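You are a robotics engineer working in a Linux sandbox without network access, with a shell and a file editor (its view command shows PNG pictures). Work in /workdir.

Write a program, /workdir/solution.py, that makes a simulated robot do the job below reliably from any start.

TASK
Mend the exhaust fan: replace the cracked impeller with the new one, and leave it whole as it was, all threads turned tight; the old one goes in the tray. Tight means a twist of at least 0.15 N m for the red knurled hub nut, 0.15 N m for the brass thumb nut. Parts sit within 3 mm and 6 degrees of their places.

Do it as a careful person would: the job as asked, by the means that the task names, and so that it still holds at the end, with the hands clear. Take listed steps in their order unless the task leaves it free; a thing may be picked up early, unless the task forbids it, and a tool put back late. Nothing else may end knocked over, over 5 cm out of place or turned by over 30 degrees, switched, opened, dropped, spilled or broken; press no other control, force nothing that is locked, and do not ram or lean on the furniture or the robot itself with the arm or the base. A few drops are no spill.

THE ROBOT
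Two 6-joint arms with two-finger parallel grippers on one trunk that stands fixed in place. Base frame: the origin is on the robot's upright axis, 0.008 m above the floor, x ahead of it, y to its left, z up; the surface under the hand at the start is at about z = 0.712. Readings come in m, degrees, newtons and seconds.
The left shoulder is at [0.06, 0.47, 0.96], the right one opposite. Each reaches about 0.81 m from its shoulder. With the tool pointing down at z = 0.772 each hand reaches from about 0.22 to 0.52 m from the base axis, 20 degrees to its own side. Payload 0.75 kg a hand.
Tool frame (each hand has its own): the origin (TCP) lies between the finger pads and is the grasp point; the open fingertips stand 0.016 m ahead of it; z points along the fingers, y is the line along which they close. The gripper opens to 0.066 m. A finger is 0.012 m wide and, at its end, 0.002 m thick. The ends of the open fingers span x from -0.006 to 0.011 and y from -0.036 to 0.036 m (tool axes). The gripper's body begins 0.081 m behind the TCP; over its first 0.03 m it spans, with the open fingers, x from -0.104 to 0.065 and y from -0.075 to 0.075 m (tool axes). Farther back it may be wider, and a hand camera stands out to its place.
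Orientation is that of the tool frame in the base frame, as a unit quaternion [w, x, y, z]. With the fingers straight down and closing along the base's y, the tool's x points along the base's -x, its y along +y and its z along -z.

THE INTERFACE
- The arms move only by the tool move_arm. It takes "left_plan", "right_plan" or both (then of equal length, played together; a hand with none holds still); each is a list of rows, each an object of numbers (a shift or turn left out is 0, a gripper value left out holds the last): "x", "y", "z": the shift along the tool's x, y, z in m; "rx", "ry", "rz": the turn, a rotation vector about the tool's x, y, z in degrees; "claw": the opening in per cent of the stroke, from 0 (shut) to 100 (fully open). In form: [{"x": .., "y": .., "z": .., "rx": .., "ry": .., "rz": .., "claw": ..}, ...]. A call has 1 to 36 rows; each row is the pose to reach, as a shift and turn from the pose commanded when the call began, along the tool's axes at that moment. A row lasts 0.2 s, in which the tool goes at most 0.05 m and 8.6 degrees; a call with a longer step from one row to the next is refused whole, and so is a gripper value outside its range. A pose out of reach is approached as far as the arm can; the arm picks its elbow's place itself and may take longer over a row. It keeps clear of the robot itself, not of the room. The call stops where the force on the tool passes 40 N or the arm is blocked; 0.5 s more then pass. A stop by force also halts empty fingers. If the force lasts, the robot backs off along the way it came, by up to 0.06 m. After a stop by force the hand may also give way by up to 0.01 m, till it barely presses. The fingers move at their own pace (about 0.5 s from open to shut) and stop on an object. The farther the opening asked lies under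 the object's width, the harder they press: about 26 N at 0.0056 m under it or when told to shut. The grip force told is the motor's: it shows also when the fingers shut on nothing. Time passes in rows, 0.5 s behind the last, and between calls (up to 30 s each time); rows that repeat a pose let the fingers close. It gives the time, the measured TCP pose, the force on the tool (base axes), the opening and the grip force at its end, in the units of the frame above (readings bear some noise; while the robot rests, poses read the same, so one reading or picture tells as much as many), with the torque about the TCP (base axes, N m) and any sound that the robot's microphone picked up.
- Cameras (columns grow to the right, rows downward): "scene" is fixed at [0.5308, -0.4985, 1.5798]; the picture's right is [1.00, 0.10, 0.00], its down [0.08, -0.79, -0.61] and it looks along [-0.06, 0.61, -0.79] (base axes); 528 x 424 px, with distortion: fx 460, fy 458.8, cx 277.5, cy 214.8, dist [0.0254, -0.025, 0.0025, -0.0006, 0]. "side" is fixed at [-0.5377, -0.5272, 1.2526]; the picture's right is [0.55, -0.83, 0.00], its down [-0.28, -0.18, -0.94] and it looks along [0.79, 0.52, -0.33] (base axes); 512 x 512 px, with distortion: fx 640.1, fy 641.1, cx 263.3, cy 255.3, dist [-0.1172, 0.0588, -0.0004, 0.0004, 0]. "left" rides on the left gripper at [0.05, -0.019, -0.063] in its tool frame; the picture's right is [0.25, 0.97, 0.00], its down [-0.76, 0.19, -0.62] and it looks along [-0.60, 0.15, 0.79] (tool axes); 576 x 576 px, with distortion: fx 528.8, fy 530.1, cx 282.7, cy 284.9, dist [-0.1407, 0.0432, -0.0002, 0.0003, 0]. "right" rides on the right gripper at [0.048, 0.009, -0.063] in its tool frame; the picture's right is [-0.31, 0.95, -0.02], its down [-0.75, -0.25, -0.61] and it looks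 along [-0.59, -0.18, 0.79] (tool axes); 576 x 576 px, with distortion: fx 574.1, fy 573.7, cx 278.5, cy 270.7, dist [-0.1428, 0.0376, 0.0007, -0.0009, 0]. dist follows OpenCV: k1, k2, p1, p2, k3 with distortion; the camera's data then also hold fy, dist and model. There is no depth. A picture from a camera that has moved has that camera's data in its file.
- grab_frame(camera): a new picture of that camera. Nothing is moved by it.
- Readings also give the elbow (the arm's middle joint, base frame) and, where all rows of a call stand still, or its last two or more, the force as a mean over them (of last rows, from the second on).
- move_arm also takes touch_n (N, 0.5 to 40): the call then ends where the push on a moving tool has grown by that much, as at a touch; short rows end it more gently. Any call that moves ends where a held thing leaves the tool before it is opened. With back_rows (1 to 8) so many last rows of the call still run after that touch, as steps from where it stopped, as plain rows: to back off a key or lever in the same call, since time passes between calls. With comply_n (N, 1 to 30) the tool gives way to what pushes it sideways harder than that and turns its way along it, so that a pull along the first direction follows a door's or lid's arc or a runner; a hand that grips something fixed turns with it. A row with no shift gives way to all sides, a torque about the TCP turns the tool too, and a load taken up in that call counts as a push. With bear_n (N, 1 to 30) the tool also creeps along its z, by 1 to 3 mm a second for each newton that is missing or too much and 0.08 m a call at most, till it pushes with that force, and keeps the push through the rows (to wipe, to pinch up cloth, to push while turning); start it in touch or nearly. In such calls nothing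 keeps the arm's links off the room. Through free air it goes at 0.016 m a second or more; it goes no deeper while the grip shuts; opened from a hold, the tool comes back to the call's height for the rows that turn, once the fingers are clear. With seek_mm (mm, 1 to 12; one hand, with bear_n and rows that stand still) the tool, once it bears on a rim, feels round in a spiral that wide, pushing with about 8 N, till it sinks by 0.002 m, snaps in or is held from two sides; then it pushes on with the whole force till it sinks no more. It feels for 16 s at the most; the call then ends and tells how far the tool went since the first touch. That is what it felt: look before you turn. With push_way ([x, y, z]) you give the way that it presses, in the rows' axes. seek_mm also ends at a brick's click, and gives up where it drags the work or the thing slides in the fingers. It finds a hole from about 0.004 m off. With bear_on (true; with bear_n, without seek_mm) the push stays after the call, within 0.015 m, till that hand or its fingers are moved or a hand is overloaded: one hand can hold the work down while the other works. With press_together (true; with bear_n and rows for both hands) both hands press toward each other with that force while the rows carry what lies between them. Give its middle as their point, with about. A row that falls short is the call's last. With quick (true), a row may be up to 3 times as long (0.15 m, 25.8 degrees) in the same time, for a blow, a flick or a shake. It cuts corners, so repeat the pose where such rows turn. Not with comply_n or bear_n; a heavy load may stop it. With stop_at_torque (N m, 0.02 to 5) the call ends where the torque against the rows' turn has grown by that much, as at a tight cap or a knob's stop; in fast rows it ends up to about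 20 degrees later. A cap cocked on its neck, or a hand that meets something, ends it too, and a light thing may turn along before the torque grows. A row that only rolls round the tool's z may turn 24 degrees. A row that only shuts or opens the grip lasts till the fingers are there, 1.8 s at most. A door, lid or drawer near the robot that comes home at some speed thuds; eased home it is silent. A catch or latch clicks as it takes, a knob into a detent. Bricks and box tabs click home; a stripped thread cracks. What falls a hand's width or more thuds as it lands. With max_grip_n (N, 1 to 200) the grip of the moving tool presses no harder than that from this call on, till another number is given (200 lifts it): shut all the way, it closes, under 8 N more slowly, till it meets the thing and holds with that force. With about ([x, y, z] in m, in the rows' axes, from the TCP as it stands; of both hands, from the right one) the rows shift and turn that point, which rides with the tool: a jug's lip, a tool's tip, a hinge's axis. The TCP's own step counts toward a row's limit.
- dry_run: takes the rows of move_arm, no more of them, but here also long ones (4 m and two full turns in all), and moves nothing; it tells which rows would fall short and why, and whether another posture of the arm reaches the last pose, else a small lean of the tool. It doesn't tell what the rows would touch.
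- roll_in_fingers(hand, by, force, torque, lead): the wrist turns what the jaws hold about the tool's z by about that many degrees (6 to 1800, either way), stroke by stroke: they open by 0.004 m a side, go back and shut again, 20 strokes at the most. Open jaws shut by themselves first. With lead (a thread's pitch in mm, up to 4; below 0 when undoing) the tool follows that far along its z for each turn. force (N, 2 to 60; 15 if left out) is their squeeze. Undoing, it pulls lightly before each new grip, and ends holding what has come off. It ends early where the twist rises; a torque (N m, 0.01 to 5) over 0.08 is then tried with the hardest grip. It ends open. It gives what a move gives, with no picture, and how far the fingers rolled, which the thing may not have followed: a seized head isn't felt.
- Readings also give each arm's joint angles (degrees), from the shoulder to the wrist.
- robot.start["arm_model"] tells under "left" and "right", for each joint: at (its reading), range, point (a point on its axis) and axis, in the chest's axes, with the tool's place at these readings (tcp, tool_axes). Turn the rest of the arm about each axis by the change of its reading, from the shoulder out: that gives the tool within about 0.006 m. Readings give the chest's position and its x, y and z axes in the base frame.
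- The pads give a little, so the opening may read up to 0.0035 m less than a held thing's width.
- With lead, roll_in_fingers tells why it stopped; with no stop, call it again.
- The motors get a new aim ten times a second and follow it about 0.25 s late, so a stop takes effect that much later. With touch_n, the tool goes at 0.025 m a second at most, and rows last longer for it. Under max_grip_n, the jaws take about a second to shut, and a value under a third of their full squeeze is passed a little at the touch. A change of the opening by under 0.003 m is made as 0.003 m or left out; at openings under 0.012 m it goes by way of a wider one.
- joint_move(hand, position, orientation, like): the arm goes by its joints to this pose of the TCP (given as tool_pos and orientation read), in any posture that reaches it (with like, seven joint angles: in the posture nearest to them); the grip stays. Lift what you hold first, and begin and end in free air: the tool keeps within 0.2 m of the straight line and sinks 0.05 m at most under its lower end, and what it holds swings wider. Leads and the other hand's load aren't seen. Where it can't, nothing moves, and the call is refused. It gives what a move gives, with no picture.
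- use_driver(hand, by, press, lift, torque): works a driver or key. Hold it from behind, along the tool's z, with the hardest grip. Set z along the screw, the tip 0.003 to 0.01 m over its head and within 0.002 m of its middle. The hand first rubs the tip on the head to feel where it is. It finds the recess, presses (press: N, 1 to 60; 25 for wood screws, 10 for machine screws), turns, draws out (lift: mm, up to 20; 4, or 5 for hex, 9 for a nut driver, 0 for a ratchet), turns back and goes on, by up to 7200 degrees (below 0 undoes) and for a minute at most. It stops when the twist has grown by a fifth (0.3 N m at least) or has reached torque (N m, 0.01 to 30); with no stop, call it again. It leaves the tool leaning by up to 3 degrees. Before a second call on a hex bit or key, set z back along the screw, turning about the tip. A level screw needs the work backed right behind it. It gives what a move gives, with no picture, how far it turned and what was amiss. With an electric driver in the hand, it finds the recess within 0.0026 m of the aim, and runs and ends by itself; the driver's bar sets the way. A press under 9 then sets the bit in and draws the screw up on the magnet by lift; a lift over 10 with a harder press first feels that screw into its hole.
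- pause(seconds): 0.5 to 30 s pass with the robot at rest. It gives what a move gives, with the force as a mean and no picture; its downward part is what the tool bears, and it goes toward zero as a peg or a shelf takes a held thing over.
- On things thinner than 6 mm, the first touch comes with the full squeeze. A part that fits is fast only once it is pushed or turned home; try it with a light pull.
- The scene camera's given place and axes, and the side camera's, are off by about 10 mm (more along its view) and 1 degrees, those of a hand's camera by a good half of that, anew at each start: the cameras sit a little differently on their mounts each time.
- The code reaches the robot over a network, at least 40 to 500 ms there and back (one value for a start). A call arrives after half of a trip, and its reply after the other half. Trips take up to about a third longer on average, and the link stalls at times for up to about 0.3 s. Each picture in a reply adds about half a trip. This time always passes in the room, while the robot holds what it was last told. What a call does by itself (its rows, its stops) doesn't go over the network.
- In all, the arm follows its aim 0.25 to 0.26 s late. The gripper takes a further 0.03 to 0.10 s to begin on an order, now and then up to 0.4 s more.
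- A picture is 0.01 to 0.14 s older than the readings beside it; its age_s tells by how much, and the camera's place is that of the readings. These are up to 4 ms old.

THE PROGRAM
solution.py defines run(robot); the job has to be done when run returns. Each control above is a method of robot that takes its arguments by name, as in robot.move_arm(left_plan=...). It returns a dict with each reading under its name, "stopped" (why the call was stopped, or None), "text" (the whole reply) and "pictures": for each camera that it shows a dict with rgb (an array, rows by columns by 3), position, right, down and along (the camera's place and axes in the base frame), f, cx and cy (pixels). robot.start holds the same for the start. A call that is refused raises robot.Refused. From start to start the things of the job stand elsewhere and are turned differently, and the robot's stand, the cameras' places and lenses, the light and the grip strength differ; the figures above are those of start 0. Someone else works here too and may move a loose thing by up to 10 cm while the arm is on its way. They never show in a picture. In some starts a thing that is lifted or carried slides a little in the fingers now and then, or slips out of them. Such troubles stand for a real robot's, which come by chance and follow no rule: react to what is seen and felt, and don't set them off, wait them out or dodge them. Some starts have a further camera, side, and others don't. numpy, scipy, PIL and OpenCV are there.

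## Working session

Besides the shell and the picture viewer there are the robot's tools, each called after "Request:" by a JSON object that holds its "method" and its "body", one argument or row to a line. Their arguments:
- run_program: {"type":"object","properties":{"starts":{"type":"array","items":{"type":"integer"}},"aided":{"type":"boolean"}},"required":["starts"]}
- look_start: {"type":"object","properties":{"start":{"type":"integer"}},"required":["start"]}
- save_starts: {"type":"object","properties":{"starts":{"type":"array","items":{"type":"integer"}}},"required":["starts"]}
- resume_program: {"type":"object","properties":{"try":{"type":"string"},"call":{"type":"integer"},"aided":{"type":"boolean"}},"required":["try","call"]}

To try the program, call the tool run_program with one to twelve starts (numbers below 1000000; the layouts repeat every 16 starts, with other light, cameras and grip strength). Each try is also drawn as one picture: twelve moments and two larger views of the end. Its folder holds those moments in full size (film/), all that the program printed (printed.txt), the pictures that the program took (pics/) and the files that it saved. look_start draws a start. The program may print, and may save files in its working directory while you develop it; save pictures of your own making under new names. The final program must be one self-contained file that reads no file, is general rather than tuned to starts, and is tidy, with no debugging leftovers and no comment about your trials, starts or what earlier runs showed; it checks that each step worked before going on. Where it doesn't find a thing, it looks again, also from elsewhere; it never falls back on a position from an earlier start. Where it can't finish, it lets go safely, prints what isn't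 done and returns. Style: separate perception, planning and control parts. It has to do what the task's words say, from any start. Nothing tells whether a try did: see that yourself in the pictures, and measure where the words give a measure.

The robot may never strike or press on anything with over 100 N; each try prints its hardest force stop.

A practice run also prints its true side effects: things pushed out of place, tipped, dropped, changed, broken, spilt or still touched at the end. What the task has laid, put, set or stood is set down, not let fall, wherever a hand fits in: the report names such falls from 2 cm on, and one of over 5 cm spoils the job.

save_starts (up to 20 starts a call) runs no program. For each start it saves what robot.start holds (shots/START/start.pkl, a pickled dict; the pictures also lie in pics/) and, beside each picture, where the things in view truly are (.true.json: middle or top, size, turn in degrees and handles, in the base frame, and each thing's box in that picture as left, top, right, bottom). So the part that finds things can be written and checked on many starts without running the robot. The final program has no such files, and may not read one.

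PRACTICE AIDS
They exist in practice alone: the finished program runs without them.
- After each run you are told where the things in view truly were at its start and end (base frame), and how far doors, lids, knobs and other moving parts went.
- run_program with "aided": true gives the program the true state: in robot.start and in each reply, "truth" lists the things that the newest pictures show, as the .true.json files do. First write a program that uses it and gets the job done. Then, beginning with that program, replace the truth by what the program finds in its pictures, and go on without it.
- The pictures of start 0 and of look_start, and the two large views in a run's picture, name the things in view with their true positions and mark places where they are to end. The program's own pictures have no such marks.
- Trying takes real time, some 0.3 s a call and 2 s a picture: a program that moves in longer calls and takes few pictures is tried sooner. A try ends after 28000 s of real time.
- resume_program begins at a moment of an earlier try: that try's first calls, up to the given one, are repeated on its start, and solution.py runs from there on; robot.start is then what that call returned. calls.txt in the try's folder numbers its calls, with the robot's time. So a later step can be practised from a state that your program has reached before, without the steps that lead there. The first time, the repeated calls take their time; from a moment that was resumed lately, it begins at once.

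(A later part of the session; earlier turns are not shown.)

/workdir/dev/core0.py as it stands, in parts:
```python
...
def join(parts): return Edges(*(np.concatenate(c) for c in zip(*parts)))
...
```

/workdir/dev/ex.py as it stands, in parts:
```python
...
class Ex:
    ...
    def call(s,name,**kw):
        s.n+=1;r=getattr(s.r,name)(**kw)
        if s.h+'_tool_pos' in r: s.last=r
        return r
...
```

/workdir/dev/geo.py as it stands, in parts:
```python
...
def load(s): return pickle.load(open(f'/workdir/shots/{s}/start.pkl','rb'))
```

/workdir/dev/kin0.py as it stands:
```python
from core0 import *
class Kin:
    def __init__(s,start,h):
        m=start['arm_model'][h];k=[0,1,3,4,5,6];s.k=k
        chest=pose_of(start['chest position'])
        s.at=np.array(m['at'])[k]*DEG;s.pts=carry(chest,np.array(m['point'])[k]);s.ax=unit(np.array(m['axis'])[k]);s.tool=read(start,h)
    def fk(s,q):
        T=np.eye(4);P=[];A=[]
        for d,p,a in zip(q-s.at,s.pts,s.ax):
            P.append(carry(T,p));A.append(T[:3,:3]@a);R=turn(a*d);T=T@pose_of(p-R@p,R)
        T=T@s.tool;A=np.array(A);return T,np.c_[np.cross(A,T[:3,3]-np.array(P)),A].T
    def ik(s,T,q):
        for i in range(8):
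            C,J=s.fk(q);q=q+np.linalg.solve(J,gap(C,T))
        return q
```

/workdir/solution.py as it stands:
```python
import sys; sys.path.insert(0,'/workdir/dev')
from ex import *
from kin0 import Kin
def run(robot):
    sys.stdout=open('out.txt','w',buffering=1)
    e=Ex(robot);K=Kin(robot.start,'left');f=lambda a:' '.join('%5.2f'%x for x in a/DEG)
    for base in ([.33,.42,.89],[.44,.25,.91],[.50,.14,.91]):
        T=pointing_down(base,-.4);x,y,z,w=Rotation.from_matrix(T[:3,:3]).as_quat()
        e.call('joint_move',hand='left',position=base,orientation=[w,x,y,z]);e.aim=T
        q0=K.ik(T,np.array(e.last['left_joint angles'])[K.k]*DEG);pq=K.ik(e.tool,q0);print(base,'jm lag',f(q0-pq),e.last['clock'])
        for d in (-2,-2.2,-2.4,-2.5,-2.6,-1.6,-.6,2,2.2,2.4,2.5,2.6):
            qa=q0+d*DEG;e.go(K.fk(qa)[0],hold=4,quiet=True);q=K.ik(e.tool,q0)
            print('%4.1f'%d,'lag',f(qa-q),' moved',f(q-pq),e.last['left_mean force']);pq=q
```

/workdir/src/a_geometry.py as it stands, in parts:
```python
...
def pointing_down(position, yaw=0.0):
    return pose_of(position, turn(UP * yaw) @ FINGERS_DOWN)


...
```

View /workdir/v/a.png

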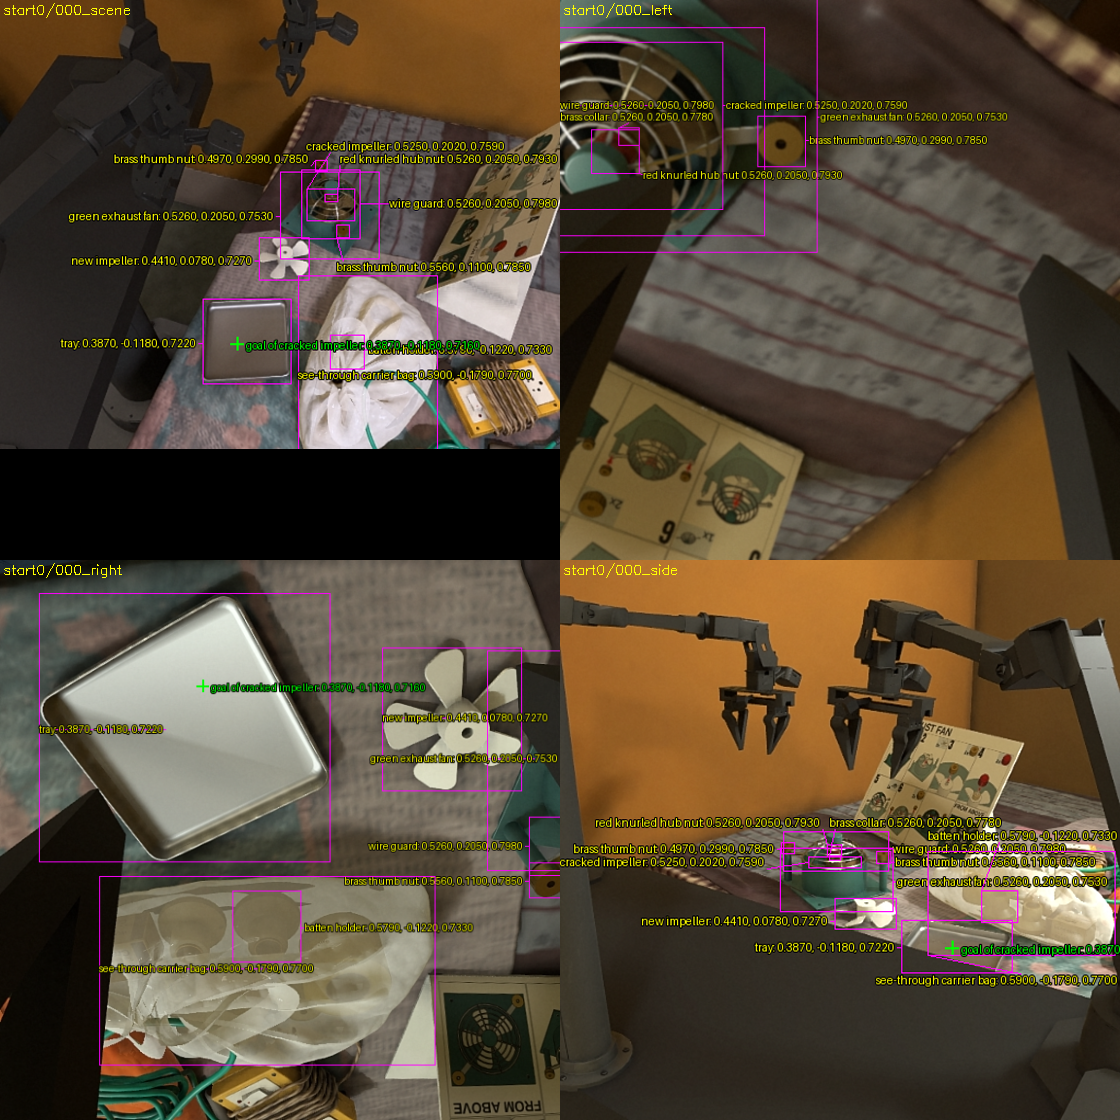

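View /workdir/runs/007_start3/film.png

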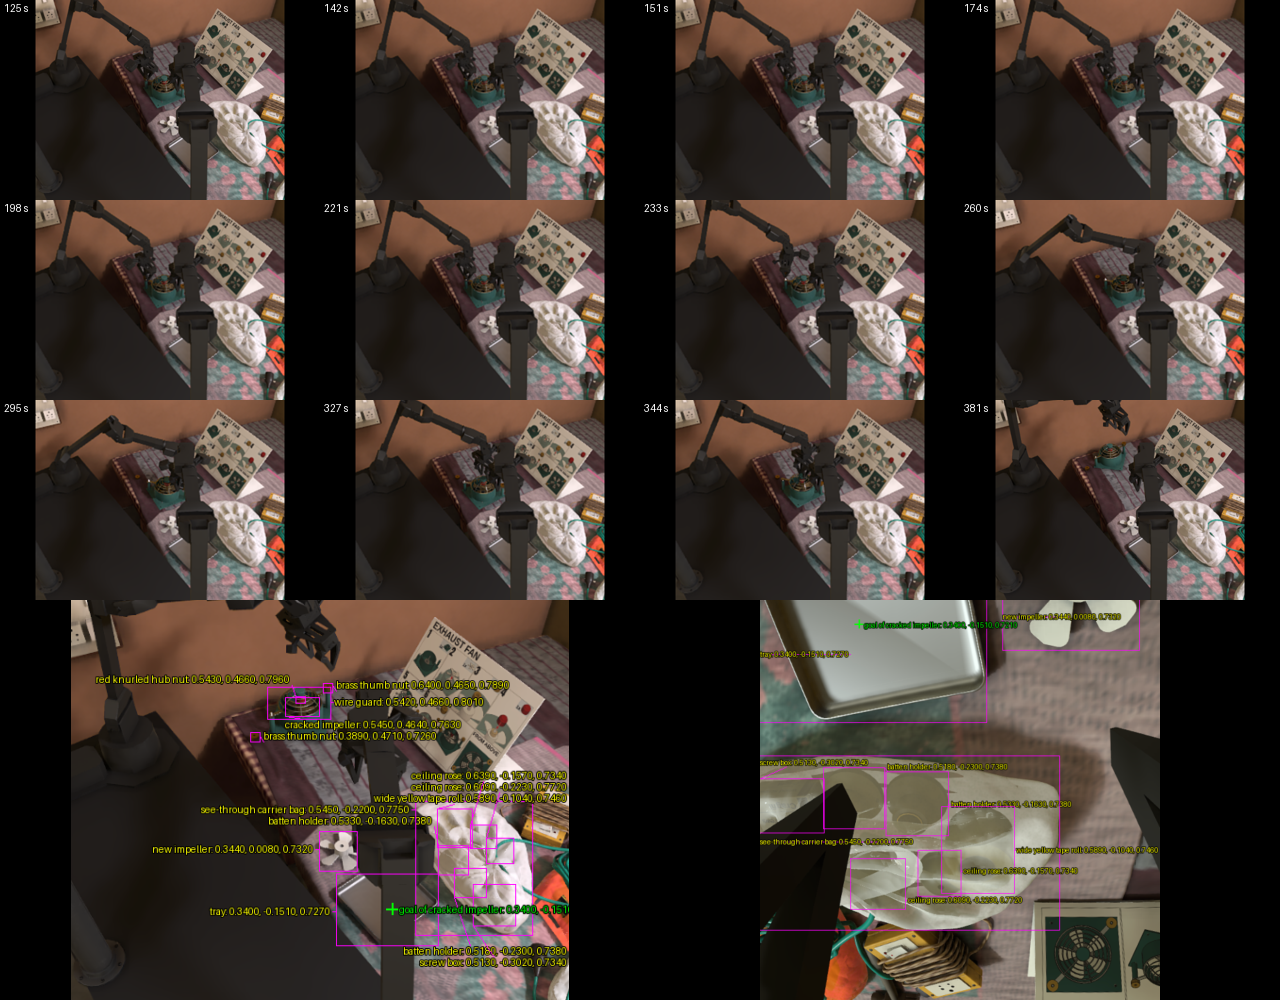

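```bash
cd /workdir && cut -c1-220 runs/007_start3/out.txt | sed -n '60,140p'; cat runs/007_start3/solution.py
```

```text
  miss [ 4.7 -3.4 11.9] [-1.3 -0.7 -0.3]
  err [ 1.4 -3.2 -2.5] [ 3.6 -1.8 -5.1] 0.7 31
  miss [-0.3 -0.5 -2.3] [-0.5  0.1 -0.2]
203 go 334.4 off [  6.9  -2.  -16.6] [-1.2 -2.1  1.3] F [0.8, 0.3, 1.4] [0.09, 0.13, 0.0] w 0.0459 0.1  ['stops so far: 1, the hardest at 60 N']
  err [ 1.4 -2.6 -2.5] [ 3.3 -1.6 -5.1] 0.67 29
  miss [ 0.7 -0.   0.4] [-0.  -0.5  0.2]
205 grip 337.0 off [  7.2  -4.2 -15.2] [-1.7 -2.4  1.5] F [1.3, -2.4, 10.9] [0.21, 0.26, 0.02] w 0.0288 33.0  ['stops so far: 1, the hardest at 60 N']
206 go 338.7 off [  7.   -4.  -25.2] [-1.7 -2.3  1.5] F [4.2, -3.1, 3.0] [-0.1, -0.2, 0.0] w 0.0288 32.7  ['stops so far: 1, the hardest at 60 N']
207 go 340.9 off [  0.    1.  -42.4] [-0.3 -0.2  1.3] F [2.2, -1.6, -7.0] [-0.02, -0.11, 0.03] w 0.0288 33.3  ['stops so far: 1, the hardest at 60 N']
208 go 343.9 off [ -4.7   5.1 -55.6] [1.2 1.8 1.2] F [1.3, -0.9, -13.8] [0.04, -0.11, 0.02] w 0.0288 33.4  ['stops so far: 1, the hardest at 60 N']
     wire guard [0.437, 0.21, 0.818] -47.0 3 [0.788, 0.848]
     wire guard [0.54, 0.466, 0.801] -1.0 1 [0.776, 0.826]
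218 go 359.5 off [ 86.6  -6.3 238.8] [ -1.7 -21.5   2.2] F [-13.4, -0.8, 16.2] [0.35, 0.63, 0.13] w 0.0291 33.1  ['stops so far: 6, the hardest at 60 N']
     wire guard [0.544, 0.466, 0.801] 0.0 1 [0.776, 0.826]
220 grip 361.4 off [ 88.4  -6.8 238.3] [ -1.7 -21.8   2.1] F [-11.0, -0.4, 12.2] [0.18, 0.29, 0.08] w 0.0403 1.5  ['stops so far: 6, the hardest at 60 N']
     wire guard [0.542, 0.466, 0.801] 0.0 0 [0.776, 0.825]
saved at call 232
import sys; sys.path.insert(0,'/workdir/dev')
from ex import *
def run(robot):
    sys.stdout=open('out.txt','w',buffering=1)
    e=resume(robot,'006_start3')
    e.roll(-150);e.refan();e.go(shifted(e.aim,[0,0,-.008]));e.grip(0,max_grip_n=200);e.lift(.02);e.show('thumb');e.nuts[1]=0
    e.park((.40,.38),.021,0,'thumb')
    e.over(e.at(100.3,0,82),-35*DEG,.004);e.roll(160+e.last['left_joint angles'][6]);e.strokes(8,-320,-.0009);e.roll(-160);e.grip(0,max_grip_n=200);e.lift(.02);e.show('thumb');e.nuts[0]=0
    e.park((.45,.38),.021,0,'thumb')
    e.over(e.at(0,0,112),0,.004,70);e.grip(0);e.lift(.03);e.show('guard');e.guard=False
    e.park((.52,.47),.053,45*DEG,'guard')
    for y in(0,-60,60):
        e.gow(pointing_down(e.at(0,0,190),y*DEG),100,quiet=True);e.snap('open')
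    e.gow(pointing_down(e.at(0,0,190),0),100,quiet=True)
    e.save()
```

```bash
cd /workdir && cut -c1-130 runs/009_start6/out.txt; python - <<'E'
import pickle,json,numpy as np,glob
s=pickle.load(open('shots/3/start.pkl','rb'));print(s.keys());print(s['arm_model']['left'])
for n in range(40):
    T={}
    for f in glob.glob(f'shots/{n}/pics/*.true.json'):
        for t in json.load(open(f))['things']:
            if 'centre' in t: T[t['name']]=np.array(t['centre'][:2])
    L=np.array([.06,.47]);R=np.array([.06,-.47])
    if n<20: print(n,*[f"{k[:5]} {T[k]} L{np.linalg.norm(T[k]-L):.2f} R{np.linalg.norm(T[k]-R):.2f} |" for k in('green exhaust fan','new impeller','tray') if k in T])
E
```

```text
[0.33, 0.42, 0.89] jm lag -0.40  0.09  0.35  0.00 -0.66 -0.72 1.3
-2.0 lag  0.28 -1.49 -0.67 -0.41 -0.32  0.22  moved -2.68 -0.42 -0.98 -1.59 -2.34 -2.95 [0.01, -0.49, -2.52]
-2.2 lag  0.10 -1.68 -0.59 -0.07 -0.45 -0.01  moved -0.03 -0.01 -0.28 -0.54 -0.08  0.03 [0.38, 0.06, -2.83]
-2.4 lag  0.14 -1.73 -0.66 -0.22 -0.11  0.33  moved -0.24 -0.14 -0.13 -0.05 -0.54 -0.54 [0.2, -0.49, -2.53]
-2.5 lag  0.22 -1.70 -0.60 -0.39  0.09  0.47  moved -0.17 -0.13 -0.16  0.07 -0.29 -0.24 [0.97, -0.65, -2.12]
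-2.6 lag  0.09 -1.78 -0.58 -0.07 -0.02  0.21  moved  0.03 -0.02 -0.12 -0.42  0.01  0.16 [0.02, 0.57, -2.7]
-1.6 lag -0.02 -0.74  0.28  0.12  0.31 -0.14  moved  1.11 -0.04  0.13  0.81  0.67  1.35 [1.79, -0.04, 0.58]
-0.6 lag  0.12 -0.03  0.50 -0.12 -0.08  0.36  moved  0.86  0.29  0.78  1.24  1.38  0.50 [0.57, 0.36, 1.07]
 2.0 lag -0.30 -0.00  0.04  0.13  0.49 -0.17  moved  3.02  2.57  3.06  2.34  2.03  3.13 [0.59, 0.0, 1.7]
 2.2 lag -0.24 -0.19  0.14  0.15  0.49 -0.09  moved  0.14  0.39  0.10  0.18  0.20  0.12 [0.47, 0.25, 1.52]
 2.4 lag -0.18 -0.15  0.14  0.14  0.39 -0.27  moved  0.14  0.16  0.20  0.20  0.31  0.38 [0.38, 0.47, 1.27]
 2.5 lag -0.19 -0.02  0.07  0.09  0.39 -0.05  moved  0.11 -0.03  0.17  0.15  0.10 -0.11 [0.87, 0.2, 0.98]
 2.6 lag -0.21  0.07 -0.07  0.30  0.51 -0.13  moved  0.11  0.01  0.24 -0.11 -0.02  0.17 [0.6, 0.34, 1.25]
[0.44, 0.25, 0.91] jm lag  0.20 -0.13 -0.89 -0.15  0.22  0.30 24.6
-2.0 lag -0.38 -2.27 -0.78  0.04 -0.30 -0.52  moved -1.41  0.14 -2.11 -2.20 -1.48 -1.17 [-0.34, -0.1, -1.92]
-2.2 lag -0.37 -2.46 -0.57 -0.03 -0.47 -0.53  moved -0.22 -0.01 -0.41 -0.13 -0.03 -0.20 [-0.27, -0.12, -1.94]
-2.4 lag -0.33 -2.30 -0.66 -0.09 -0.21 -0.07  moved -0.24 -0.36 -0.10 -0.13 -0.47 -0.66 [2.51, -0.95, -1.43]
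-2.5 lag -0.35 -2.29 -0.76 -0.12 -0.20 -0.23  moved -0.08 -0.11 -0.00 -0.07 -0.11  0.06 [1.23, -0.97, -1.66]
-2.6 lag -0.30 -2.43 -0.61 -0.17 -0.28 -0.20  moved -0.15  0.04 -0.25 -0.06 -0.01 -0.13 [0.87, -0.68, -2.13]
-1.6 lag  0.16 -1.37 -0.56  0.10  0.36  0.04  moved  0.53 -0.06  0.95  0.73  0.35  0.77 [3.03, -1.12, -0.6]
-0.6 lag  0.07 -0.44 -0.27  0.02  0.29 -0.23  moved  1.09  0.07  0.71  1.09  1.08  1.27 [1.05, -0.71, 0.95]
 2.0 lag  0.17 -0.10 -0.22  0.22  0.57  0.35  moved  2.50  2.25  2.55  2.40  2.32  2.02 [0.68, -0.07, 1.45]
 2.2 lag  0.19 -0.29 -0.23  0.02  0.16  0.18  moved  0.18  0.39  0.22  0.40  0.61  0.37 [-0.13, 0.67, 1.01]
 2.4 lag  0.17 -0.36 -0.11 -0.02  0.17  0.29  moved  0.21  0.28  0.07  0.24  0.19  0.09 [-1.66, 1.09, 0.54]
 2.5 lag  0.06 -0.34  0.01  0.13  0.20  0.27  moved  0.21  0.08 -0.02 -0.05  0.07  0.12 [0.42, 0.08, 1.61]
 2.6 lag  0.01 -0.11 -0.36  0.22  0.38  0.12  moved  0.15 -0.14  0.47  0.01 -0.08  0.25 [0.96, -0.46, 1.55]
[0.5, 0.14, 0.91] jm lag  0.15 -0.57 -0.42 -0.18 -0.20  0.10 48.0
-2.0 lag -0.11 -2.56 -0.45 -0.23 -0.39 -0.23  moved -1.73 -0.01 -1.97 -1.95 -1.81 -1.68 [-1.42, 0.87, -2.03]
-2.2 lag -0.22 -2.75 -0.36 -0.04 -0.55 -0.36  moved -0.10 -0.01 -0.28 -0.39 -0.04 -0.07 [0.33, -0.59, -1.66]
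-2.4 lag -0.07 -3.03  0.19 -0.26 -0.53 -0.29  moved -0.35  0.09 -0.76  0.01 -0.22 -0.27 [5.76, -3.91, -0.43]
-2.5 lag -0.09 -2.79 -0.13 -0.39 -0.24 -0.31  moved -0.08 -0.35  0.22  0.04 -0.39 -0.08 [7.8, -5.33, 0.45]
-2.6 lag -0.10 -2.97 -0.08 -0.13 -0.43 -0.36  moved -0.08  0.08 -0.15 -0.36  0.09 -0.06 [2.14, -1.62, -1.44]
-1.6 lag  0.16 -1.87  0.15  0.20  0.15  0.07  moved  0.74 -0.10  0.77  0.67  0.42  0.58 [3.66, -2.69, 0.18]
-0.6 lag  0.14 -0.82  0.02  0.08  0.20  0.13  moved  1.01 -0.06  1.13  1.12  0.95  0.94 [1.85, -1.29, 1.38]
 2.0 lag  0.26 -0.65  0.75  0.15  0.02  0.39  moved  2.49  2.43  1.87  2.54  2.78  2.34 [0.83, -0.84, 1.12]
 2.2 lag  0.20 -0.78  0.42  0.13  0.02  0.02  moved  0.26  0.33  0.53  0.22  0.20  0.56 [-1.5, 1.39, 0.74]
 2.4 lag  0.15 -0.64  0.14  0.03  0.00  0.04  moved  0.24  0.06  0.49  0.30  0.22  0.18 [1.65, -1.4, 1.48]
 2.5 lag  0.16 -0.96  0.19  0.15 -0.35  0.04  moved  0.10  0.43  0.04 -0.02  0.45  0.10 [-5.29, 4.65, -0.22]
 2.6 lag  0.16 -0.86  0.28  0.23 -0.24  0.05  moved  0.09 -0.01  0.01  0.01 -0.01  0.09 [-1.74, 1.53, 0.73]
dict_keys(['stopped', 'text', 'clock', 'left_tool_pos', 'left_orientation', 'left_force', 'left_wrist_torque', 'left_gripper_width', 'left_grasp_force', 'left_joint angles', 'left_elbow', 'right_tool_pos', 'right_orientation', 'right_force', 'right_wrist_torque', 'right_gripper_width', 'right_grasp_force', 'right_joint angles', 'right_elbow', 'chest position', 'chest axes', 'pictures', 'arm_model'])
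{'at': [23.78, -7.92, 0.01, 112.7, -0.04, 75.78, 23.67], 'range': [[-175.0, 175.0], [-104.0, 70.0], [0.0, 0.0], [2.0, 178.0], [-175.0, 175.0], [-105.0, 126.0], [-175.0, 175.0]], 'point': [[0.06, 0.47, -0.048], [0.06, 0.47, 0.0], [0.06, 0.47, 0.0], [0.0761, 0.4629, 0.3053], [0.2531, 0.3849, 0.2543], [0.3416, 0.3459, 0.2288], [0.3407, 0.3464, 0.1241]], 'axis': [[0.0, 0.0, -1.0], [0.4033, 0.9151, 0.0], [0.0, 0.0, 0.0], [0.4033, 0.9151, 0.0], [-0.8848, 0.39, 0.2551], [0.4035, 0.915, 0.0007], [0.0086, -0.0046, 1.0]], 'slides': [False, False, False, False, False, False, False], 'tcp': [0.3399, 0.3468, 0.0291], 'tool_axes': [[-1.0, 0.0014, 0.0078], [0.0014, 1.0, 0.0046], [-0.0078, 0.0046, -1.0]]}
0 green [0.526 0.205] L0.54 R0.82 | new i [0.441 0.078] L0.55 R0.67 | tray [ 0.387 -0.118] L0.67 R0.48 |
1 green [0.44  0.273] L0.43 R0.83 | new i [0.438 0.075] L0.55 R0.66 | tray [ 0.447 -0.086] L0.68 R0.55 |
2 green [0.518 0.178] L0.54 R0.79 | new i [0.456 0.018] L0.60 R0.63 | tray [ 0.426 -0.207] L0.77 R0.45 |
3 green [0.454 0.201] L0.48 R0.78 | new i [0.344 0.008] L0.54 R0.56 | tray [ 0.34  -0.151] L0.68 R0.42 |
4 green [0.486 0.243] L0.48 R0.83 | new i [0.418 0.062] L0.54 R0.64 | tray [ 0.405 -0.164] L0.72 R0.46 |
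5 green [0.482 0.26 ] L0.47 R0.84 | new i [ 0.439 -0.144] L0.72 R0.50 | tray [0.442 0.047] L0.57 R0.64 |
6 green [0.36  0.306] L0.34 R0.83 | new i [ 0.318 -0.097] L0.62 R0.45 | tray [0.327 0.106] L0.45 R0.63 |
7 green [0.36  0.172] L0.42 R0.71 | new i [ 0.298 -0.027] L0.55 R0.50 | tray [ 0.234 -0.183] L0.68 R0.34 |
8 green [0.419 0.17 ] L0.47 R0.73 | new i [ 0.361 -0.174] L0.71 R0.42 | tray [ 0.378 -0.039] L0.60 R0.54 |
9 green [0.386 0.152] L0.46 R0.70 | new i [ 0.308 -0.063] L0.59 R0.48 | tray [ 0.253 -0.239] L0.73 R0.30 |
10 green [0.389 0.168] L0.45 R0.72 | new i [ 0.277 -0.03 ] L0.55 R0.49 | tray [ 0.264 -0.193] L0.69 R0.34 |
11 green [0.397 0.227] L0.42 R0.77 | new i [0.341 0.049] L0.51 R0.59 | tray [ 0.354 -0.128] L0.67 R0.45 |
12 green [0.389 0.25 ] L0.40 R0.79 | new i [0.35  0.071] L0.49 R0.61 | tray [ 0.377 -0.1  ] L0.65 R0.49 |
13 green [0.457 0.3  ] L0.43 R0.87 | new i [0.414 0.111] L0.50 R0.68 | tray [ 0.441 -0.054] L0.65 R0.56 |
14 green [0.5   0.154] L0.54 R0.76 | new i [ 0.457 -0.009] L0.62 R0.61 | tray [ 0.336 -0.172] L0.70 R0.41 |
15 green [0.438 0.153] L0.49 R0.73 | new i [ 0.278 -0.241] L0.74 R0.32 | tray [ 0.382 -0.05 ] L0.61 R0.53 |
16 green [0.526 0.205] L0.54 R0.82 | new i [0.441 0.078] L0.55 R0.67 | tray [ 0.387 -0.118] L0.67 R0.48 |
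17 green [0.44  0.273] L0.43 R0.83 | new i [0.438 0.075] L0.55 R0.66 | tray [ 0.447 -0.086] L0.68 R0.55 |
18 green [0.518 0.178] L0.54 R0.79 | new i [0.456 0.018] L0.60 R0.63 | tray [ 0.426 -0.207] L0.77 R0.45 |
19 green [0.454 0.201] L0.48 R0.78 | new i [0.344 0.008] L0.54 R0.56 | tray [ 0.34  -0.151] L0.68 R0.42 |
```

```bash
cd /workdir && cat > solution.py <<'E'
import sys; sys.path.insert(0,'/workdir/dev')
from ex import *
from kin0 import Kin
def run(robot):
    sys.stdout=open('out.txt','w',buffering=1)
    e=Ex(robot);K=Kin(robot.start,'left');f=lambda a:' '.join('%5.2f'%x for x in a/DEG)
    base=[.46,.22,.91]
    T=pointing_down(base,-.4);x,y,z,w=Rotation.from_matrix(T[:3,:3]).as_quat()
    e.call('joint_move',hand='left',position=base,orientation=[w,x,y,z]);e.aim=T
    q0=K.ik(T,np.array(e.last['left_joint angles'])[K.k]*DEG)
    def go(d,hold=4,say=True,**kw):
        qa=q0+np.array(d)*DEG;e.go(K.fk(qa)[0],hold=hold,quiet=True,**kw);q=K.ik(e.tool,q0)
        if say: print('cmd',f(qa-q0),' at',f(q-q0),' lag',f(qa-q))
    print('repeat')
    for i in range(4): go([-3]*6,say=False);go([0]*6)
    print('still')
    for i in range(3): go([0]*6)
    print('wrist')
    for i in range(1,7): go([0,0,0,0,.15*i,0])
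    print('roll')
    for i in range(1,4): go([0,0,0,0,.9,5*i])
    print('fine')
    for i in range(1,25): go(np.array([0,0,0,0,.9,15])+.04*i,hold=2)
    print('slow')
    for i in range(4): go([-3]*6,say=False);go([0]*6,step=.002)
E
```

```text
(no output)
```

Request:
{"method": "run_program", "body": {
  "starts": [6],
  "aided": true
}}

```text
start 6: the program ran to its end; ended at 112 s after 53 calls; force stops 0; side effects: none; picture: runs/010_start6/film.png
truly, at the start (base frame, m): new impeller middle [0.318, -0.097, 0.74], turned -44.0 degrees; wire guard middle [0.36, 0.306, 0.809], turned -42.0 degrees; red knurled hub nut middle [0.36, 0.306, 0.805], turned -87.0 degrees; brass thumb nut middle [0.287, 0.372, 0.797], turned -87.0 degrees; brass thumb nut middle [0.432, 0.24, 0.797], turned -87.0 degrees; cracked impeller middle [0.36, 0.303, 0.771], turned -87.0 degrees; fan scrap top [0.327, 0.106, 0.729], turned -78.0 degrees; green exhaust fan middle [0.36, 0.306, 0.765], turned -87.0 degrees; tray middle [0.327, 0.106, 0.734], turned -78.0 degrees; see-through carrier bag middle [0.539, -0.063, 0.783]; batten holder middle [0.513, -0.011, 0.747], turned -88.0 degrees; exhaust fan leaflet middle [0.651, 0.478, 0.858], turned -82.0 degrees; batten holder middle [0.514, -0.08, 0.747], turned -88.0 degrees; wide yellow tape roll middle [0.554, 0.059, 0.758], turned -88.0 degrees; screw box middle [0.525, -0.151, 0.743], turned -83.0 degrees; ceiling rose middle [0.601, -0.052, 0.779], turned -88.0 degrees
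truly, at the end (base frame, m): new impeller middle [0.318, -0.097, 0.74], turned -44.0 degrees; wire guard middle [0.36, 0.306, 0.809], turned -42.0 degrees; red knurled hub nut middle [0.36, 0.306, 0.805], turned -87.0 degrees; brass thumb nut middle [0.287, 0.372, 0.797], turned -87.0 degrees; brass thumb nut middle [0.432, 0.24, 0.797], turned -87.0 degrees; cracked impeller middle [0.36, 0.303, 0.771], turned -87.0 degrees; fan scrap top [0.327, 0.106, 0.729], turned -78.0 degrees; green exhaust fan middle [0.36, 0.306, 0.765], turned -87.0 degrees; wide yellow tape roll middle [0.554, 0.059, 0.758], turned -88.0 degrees; tray middle [0.327, 0.106, 0.734], turned -78.0 degrees; batten holder middle [0.513, -0.011, 0.747], turned -88.0 degrees; ceiling rose middle [0.615, 0.018, 0.741], turned -88.0 degrees; see-through carrier bag middle [0.539, -0.063, 0.783]; ceiling rose middle [0.601, -0.052, 0.779], turned -88.0 degrees; exhaust fan leaflet middle [0.651, 0.478, 0.858], turned -82.0 degrees; batten holder middle [0.514, -0.08, 0.747], turned -88.0 degrees
```

```bash
cd /workdir && cat runs/$(ls runs | tail -1)/out.txt
```

```text
repeat
cmd  0.00  0.00  0.00  0.00  0.00  0.00  at -0.03  0.32 -0.15 -0.18  0.02  0.10  lag  0.03 -0.32  0.15  0.18 -0.02 -0.10
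cmd  0.00  0.00  0.00  0.00  0.00  0.00  at -0.20  0.33 -0.03 -0.30 -0.08 -0.15  lag  0.20 -0.33  0.03  0.30  0.08  0.15
cmd  0.00  0.00  0.00  0.00  0.00  0.00  at -0.32  0.34 -0.04 -0.04 -0.41 -0.24  lag  0.32 -0.34  0.04  0.04  0.41  0.24
cmd  0.00  0.00  0.00  0.00  0.00  0.00  at -0.29  0.44 -0.37 -0.16 -0.14 -0.16  lag  0.29 -0.44  0.37  0.16  0.14  0.16
still
cmd  0.00  0.00  0.00  0.00  0.00  0.00  at -0.29  0.44 -0.37 -0.16 -0.14 -0.16  lag  0.29 -0.44  0.37  0.16  0.14  0.16
cmd  0.00  0.00  0.00  0.00  0.00  0.00  at -0.29  0.44 -0.37 -0.16 -0.14 -0.16  lag  0.29 -0.44  0.37  0.16  0.14  0.16
cmd  0.00  0.00  0.00  0.00  0.00  0.00  at -0.29  0.44 -0.37 -0.16 -0.14 -0.16  lag  0.29 -0.44  0.37  0.16  0.14  0.16
wrist
cmd  0.00  0.00  0.00  0.00  0.15  0.00  at -0.27  0.39  0.10 -0.03 -0.23 -0.19  lag  0.27 -0.39 -0.10  0.03  0.38  0.19
cmd  0.00  0.00  0.00  0.00  0.30  0.00  at -0.18  0.40  0.09 -0.10 -0.08 -0.18  lag  0.18 -0.40 -0.09  0.10  0.38  0.18
cmd  0.00  0.00  0.00  0.00  0.45  0.00  at -0.12  0.46  0.13 -0.17 -0.04  0.01  lag  0.12 -0.46 -0.13  0.17  0.49 -0.01
cmd  0.00  0.00  0.00  0.00  0.60  0.00  at -0.12  0.44  0.14 -0.04  0.29 -0.03  lag  0.12 -0.44 -0.14  0.04  0.31  0.03
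cmd  0.00  0.00  0.00  0.00  0.75  0.00  at -0.12  0.44  0.14 -0.04  0.29 -0.03  lag  0.12 -0.44 -0.14  0.04  0.46  0.03
cmd  0.00  0.00  0.00  0.00  0.90  0.00  at -0.00  0.43  0.16 -0.14  0.68  0.12  lag  0.00 -0.43 -0.16  0.14  0.22 -0.12
roll
cmd  0.00  0.00  0.00  0.00  0.90  5.00  at  0.00  0.40  0.22 -0.19  0.70  4.79  lag -0.00 -0.40 -0.22  0.19  0.20  0.21
cmd  0.00  0.00  0.00  0.00  0.90 10.00  at -0.04  0.47  0.26 -0.03  0.80  9.67  lag  0.04 -0.47 -0.26  0.03  0.10  0.33
cmd  0.00  0.00  0.00  0.00  0.90 15.00  at -0.06  0.39  0.39  0.05  0.74 14.59  lag  0.06 -0.39 -0.39 -0.05  0.16  0.41
fine
cmd  0.04  0.04  0.04  0.04  0.94 15.04  at -0.06  0.39  0.39  0.05  0.74 14.59  lag  0.10 -0.35 -0.35 -0.01  0.20  0.45
cmd  0.08  0.08  0.08  0.08  0.98 15.08  at -0.05  0.40  0.45  0.05  0.68 14.71  lag  0.13 -0.32 -0.37  0.03  0.30  0.37
cmd  0.12  0.12  0.12  0.12  1.02 15.12  at -0.05  0.40  0.45  0.05  0.68 14.71  lag  0.17 -0.28 -0.33  0.07  0.34  0.41
cmd  0.16  0.16  0.16  0.16  1.06 15.16  at  0.13  0.64  0.31  0.02  1.23 14.90  lag  0.03 -0.48 -0.15  0.14 -0.17  0.26
cmd  0.20  0.20  0.20  0.20  1.10 15.20  at  0.13  0.64  0.31  0.02  1.23 14.90  lag  0.07 -0.44 -0.11  0.18 -0.13  0.30
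cmd  0.24  0.24  0.24  0.24  1.14 15.24  at  0.13  0.64  0.31  0.02  1.23 14.90  lag  0.11 -0.40 -0.07  0.22 -0.09  0.34
cmd  0.28  0.28  0.28  0.28  1.18 15.28  at  0.15  0.64  0.32  0.02  1.23 14.92  lag  0.13 -0.36 -0.04  0.26 -0.05  0.36
cmd  0.32  0.32  0.32  0.32  1.22 15.32  at  0.19  0.65  0.34  0.35  1.29 14.97  lag  0.13 -0.33 -0.02 -0.03 -0.07  0.35
cmd  0.36  0.36  0.36  0.36  1.26 15.36  at  0.19  0.67  0.37  0.35  1.24 14.97  lag  0.17 -0.31 -0.01  0.01  0.02  0.39
cmd  0.40  0.40  0.40  0.40  1.30 15.40  at  0.20  0.67  0.38  0.35  1.24 14.98  lag  0.20 -0.27  0.02  0.05  0.06  0.42
cmd  0.44  0.44  0.44  0.44  1.34 15.44  at  0.28  0.81  0.45  0.36  1.28 15.06  lag  0.16 -0.37 -0.01  0.08  0.06  0.38
cmd  0.48  0.48  0.48  0.48  1.38 15.48  at  0.28  0.81  0.45  0.36  1.28 15.06  lag  0.20 -0.33  0.03  0.12  0.10  0.42
cmd  0.52  0.52  0.52  0.52  1.42 15.52  at  0.39  0.82  0.45  0.36  1.26 15.17  lag  0.13 -0.30  0.07  0.16  0.16  0.35
cmd  0.56  0.56  0.56  0.56  1.46 15.56  at  0.50  0.83  0.63  0.32  1.24 15.29  lag  0.06 -0.27 -0.07  0.24  0.22  0.27
cmd  0.60  0.60  0.60  0.60  1.50 15.60  at  0.55  1.03  0.57  0.40  1.45 15.77  lag  0.05 -0.43  0.03  0.20  0.05 -0.17
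cmd  0.64  0.64  0.64  0.64  1.54 15.64  at  0.58  1.15  0.49  0.62  1.55 15.74  lag  0.06 -0.51  0.15  0.02 -0.01 -0.10
cmd  0.68  0.68  0.68  0.68  1.58 15.68  at  0.58  1.15  0.49  0.62  1.55 15.74  lag  0.10 -0.47  0.19  0.06  0.03 -0.06
cmd  0.72  0.72  0.72  0.72  1.62 15.72  at  0.64  1.14  0.50  0.63  1.55 15.79  lag  0.08 -0.42  0.22  0.09  0.07 -0.07
cmd  0.76  0.76  0.76  0.76  1.66 15.76  at  0.87  1.08  0.63  0.54  1.54 16.05  lag -0.11 -0.32  0.13  0.22  0.12 -0.29
cmd  0.80  0.80  0.80  0.80  1.70 15.80  at  0.98  1.07  0.64  0.54  1.53 16.15  lag -0.18 -0.27  0.16  0.26  0.17 -0.35
cmd  0.84  0.84  0.84  0.84  1.74 15.84  at  0.95  1.21  0.53  0.61  1.86 15.99  lag -0.11 -0.37  0.31  0.23 -0.12 -0.15
cmd  0.88  0.88  0.88  0.88  1.78 15.88  at  1.07  1.24  0.62  0.57  1.89 16.13  lag -0.19 -0.36  0.26  0.31 -0.11 -0.25
cmd  0.92  0.92  0.92  0.92  1.82 15.92  at  1.08  1.15  0.98  0.90  1.71 16.14  lag -0.16 -0.23 -0.06  0.02  0.11 -0.22
cmd  0.96  0.96  0.96  0.96  1.86 15.96  at  1.08  1.15  0.98  0.90  1.71 16.14  lag -0.12 -0.19 -0.02  0.06  0.15 -0.18
slow
cmd  0.00  0.00  0.00  0.00  0.00  0.00  at -0.26  0.17 -0.17 -0.11  0.03 -0.26  lag  0.26 -0.17  0.17  0.11 -0.03  0.26
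cmd  0.00  0.00  0.00  0.00  0.00  0.00  at -0.03  0.15 -0.05 -0.18  0.09 -0.01  lag  0.03 -0.15  0.05  0.18 -0.09  0.01
cmd  0.00  0.00  0.00  0.00  0.00  0.00  at  0.03  0.06 -0.16 -0.20 -0.07  0.16  lag -0.03 -0.06  0.16  0.20  0.07 -0.16
cmd  0.00  0.00  0.00  0.00  0.00  0.00  at -0.07  0.26 -0.18 -0.23  0.01 -0.16  lag  0.07 -0.26  0.18  0.23 -0.01  0.16
```

```bash
cd /workdir && grep -h -o "stopped.*\|held thing.*" runs/007_start3/out.txt | cut -c1-260 | sort | uniq -c | head; grep -n "left the" runs/007_start3/out.txt | cut -c1-330; sed -n 1,40p runs/007_start3/out.txt | cut -c1-170; head -c 600 runs/010_start6/calls.txt
```

```text
      1 stopped in row 7 (left hand): the held thing left the tool; the commanded pose is now the measured one ['stopped in row 7 (left hand): the held thing left the tool; the commanded pose is now the measured one']
33:165 stroke 8.1 283.2 off [-5.4  4.  -3.8] [  6.7   7.1 126.7] F [-1.2, -0.4, 2.2] [-0.08, -0.11, -0.05] w 0.0 25.6 stopped in row 7 (left hand): the held thing left the tool; the commanded pose is now the measured one ['stopped in row 7 (left hand): the held thing left the tool; the commanded pose is now the measured one']
126 roll 1.6 j7 -5.6 224.1 off [-0.7  1.3 -5.2] [ 0.1  0.3 -0.4] F [1.0, 0.0, -1.2] [0.0, 0.01, 0.04] w 0.0367 0.1  
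128 go 225.8 off [2.1 0.1 3. ] [-0.3 -0.5 -0.1] F [0.7, -1.1, 1.4] [0.11, 0.12, -0.04] w 0.0367 0.0  
129 grip 227.0 off [ 2.1 -0.1  2.9] [-0.4 -0.6 -0.1] F [-0.2, -0.6, 1.7] [0.02, -0.06, 0.03] w 0.0232 33.1  
130 go 228.5 off [ 1.2  0.2 -3.5] [-0.2 -0.1 -0.1] F [1.3, -2.8, -2.4] [-0.07, -0.25, -0.01] w 0.0221 33.5  
131 go 230.5 off [-2.7  1.7 -9.3] [ 0.6  0.9 -0.1] F [2.0, -0.7, -2.3] [-0.04, -0.02, 0.06] w 0.0221 33.3  
132 go 232.3 off [ -3.7   2.6 -10.9] [ 0.5  1.1 -0.1] F [-0.4, -0.7, -3.2] [-0.07, -0.14, -0.01] w 0.0221 33.4  
     brass thumb nut [0.392, 0.286, 0.813] -147.0 1 [0.804, 0.821]
     brass thumb nut [0.505, 0.13, 0.788] -98.0 0 [0.78, 0.796]
     brass thumb nut [0.395, 0.375, 0.726] -117.0 0 [0.717, 0.734]
     brass thumb nut [0.505, 0.13, 0.788] -98.0 0 [0.78, 0.796]
142 go 245.2 off [-4.3  0.  11.3] [-0.1  0.1 -0.6] F [-10.8, 3.7, 24.9] [0.09, 0.58, -0.11] w 0.0 25.6  
     brass thumb nut [0.395, 0.375, 0.726] -117.0 0 [0.717, 0.734]
     brass thumb nut [0.505, 0.13, 0.788] -98.0 0 [0.78, 0.796]
144 grip 247.0 off [-4.  -1.9  3.5] [-0.4  0.2 -0.6] F [-1.7, -0.1, 2.3] [0.04, 0.14, -0.01] w 0.04 0.0  
     brass thumb nut [0.396, 0.376, 0.726] -117.0 0 [0.717, 0.734]
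     brass thumb nut [0.505, 0.13, 0.788] -98.0 0 [0.78, 0.796]
  err [ 1.2 -3.1 -2.8] [ 3.1 -2.8 -5.3] 0.89 79
  err [ 0.1 -2.5 -3.3] [ 3.1 -2.9 -5.3] 0.87 79
  miss [ 5.1 -0.3 -4.7] [-0.1  0.4  0.2]
155 go 260.1 off [-7.1 -0.6  0.5] [ 0.1  0.1 -0.4] F [-6.2, 5.1, 0.9] [-0.06, -0.17, 0.03] w 0.04 0.0  
  err [ 0.2 -2.7 -3.7] [ 3.2 -2.8 -5.2] 0.86 78
  miss [3.1 0.5 5.1] [-0.2 -0.5 -0. ]
  err [-0.3 -2.7 -4.1] [ 3.3 -3.  -5. ] 0.82 75
  miss [1.1 0.7 0.5] [-0.1 -0.4 -0. ]
159 go 265.3 off [-5.1 -1.4  3.7] [-0.   0.4 -0.5] F [0.4, -0.7, 1.5] [0.07, 0.09, 0.02] w 0.04 0.2  
  err [-0.1 -2.5 -3.6] [ 3.3 -3.1 -4.9] 0.84 76
  miss [0.2 0.4 1.3] [ 0.  -0.2 -0.2]
161 go 267.8 off [-4.8 -0.7  2. ] [ 0.   0.5 -0.3] F [0.6, -1.0, 0.2] [0.08, 0.09, -0.03] w 0.04 0.0  
  err [ 0.5 -2.  -3.7] [ 3.5 -3.2 -4.9] 0.8 74
  miss [-0.9 -1.2  1.8] [-0.3  0.  -0.1]
163 roll 3.2 j7 -159.9 271.9 off [-5.9 -0.3 -1.3] [ 0.1  0.4 -0.2] F [-3.6, 1.9, 0.4] [-0.04, -0.12, 0.03] w 0.04 0.0  
164 stroke 12.7 279.3 off [-6.6 -0.2 -2.2] [0.3 0.6 0.2] F [-2.2, 2.2, 0.2] [-0.01, 0.02, 0.03] w 0.0361 0.2  
165 stroke 8.1 283.2 off [-5.4  4.  -3.8] [  6.7   7.1 126.7] F [-1.2, -0.4, 2.2] [-0.08, -0.11, -0.05] w 0.0 25.6 stopped in row 7 (left hand): the held thing left the t
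166 stroke 6.7 286.3 off [-5.   6.2 -5.5] [ -0.8  -0.5 -24.8] F [-3.7, 2.4, -1.2] [-0.03, -0.18, 0.0] w 0.0 25.4  ['left hand out of reach, approached as far as the arm c
167 stroke 2.8 287.6 off [-5.   6.2 -7.3] [ -0.9  -0.3 -24.1] F [5.2, -2.5, 2.2] [0.03, 0.11, -0.05] w 0.0 25.9  ['left hand out of reach, approached as far as the arm ca
168 stroke 2.3 288.9 off [-5.1  7.4 -9.9] [ -1.4  -0.3 -23.7] F [4.9, -3.5, 0.2] [0.11, 0.12, 0.01] w 0.0 26.2  ['left hand out of reach, approached as far as the arm can
169 stroke 0.7 290.1 off [ -5.4   8.  -11.5] [ -1.2  -0.  -23.7] F [0.6, -0.2, -1.0] [-0.02, -0.03, -0.02] w 0.0 26.3  ['left hand out of reach, approached as far as the 
170 stroke 0.8 291.4 off [ -4.6   8.8 -12.3] [ -1.7   0.  -23.2] F [0.5, -0.9, -1.2] [-0.01, -0.07, 0.03] w 0.0 26.1  ['left hand out of reach, approached as far as the a
171 stroke 0.8 292.7 off [ -4.7   8.7 -13.2] [ -1.7   0.  -23.2] F [4.8, -2.6, -0.3] [0.06, 0.06, -0.01] w 0.0 25.8  ['left hand out of reach, approached as far as the ar
172 roll 0.7 j7 175.4 293.8 off [ -3.9   9.8 -12.9] [ 10.4  11.5 176.4] F [5.1, -2.8, -0.3] [0.04, 0.05, 0.02] w 0.0 26.0  ['left hand out of reach, approached as far as 
1 1.6 s joint_move
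2 3.8 s move_arm
3 5.9 s move_arm
4 8.1 s move_arm
5 10.3 s move_arm
6 12.4 s move_arm
7 14.6 s move_arm
8 16.7 s move_arm
9 18.9 s move_arm
10 20.6 s move_arm
11 22.4 s move_arm
12 24.2 s move_arm
13 25.9 s move_arm
14 27.7 s move_arm
15 29.4 s move_arm
16 31.2 s move_arm
17 33.0 s move_arm
18 34.7 s move_arm
19 36.5 s move_arm
20 38.2 s move_arm
21 40.0 s move_arm
22 41.4 s move_arm
23 42.7 s move_arm
24 44.1 s move_arm
25 45.4 s move_arm
26 46.8 s move_arm
27 48.2 s move_arm
28 49.5 s move_arm
29 50.9 s move_arm
30 52.2 s move_arm
31 53.6 s move_arm
32 55.0 s move_arm
33 
```

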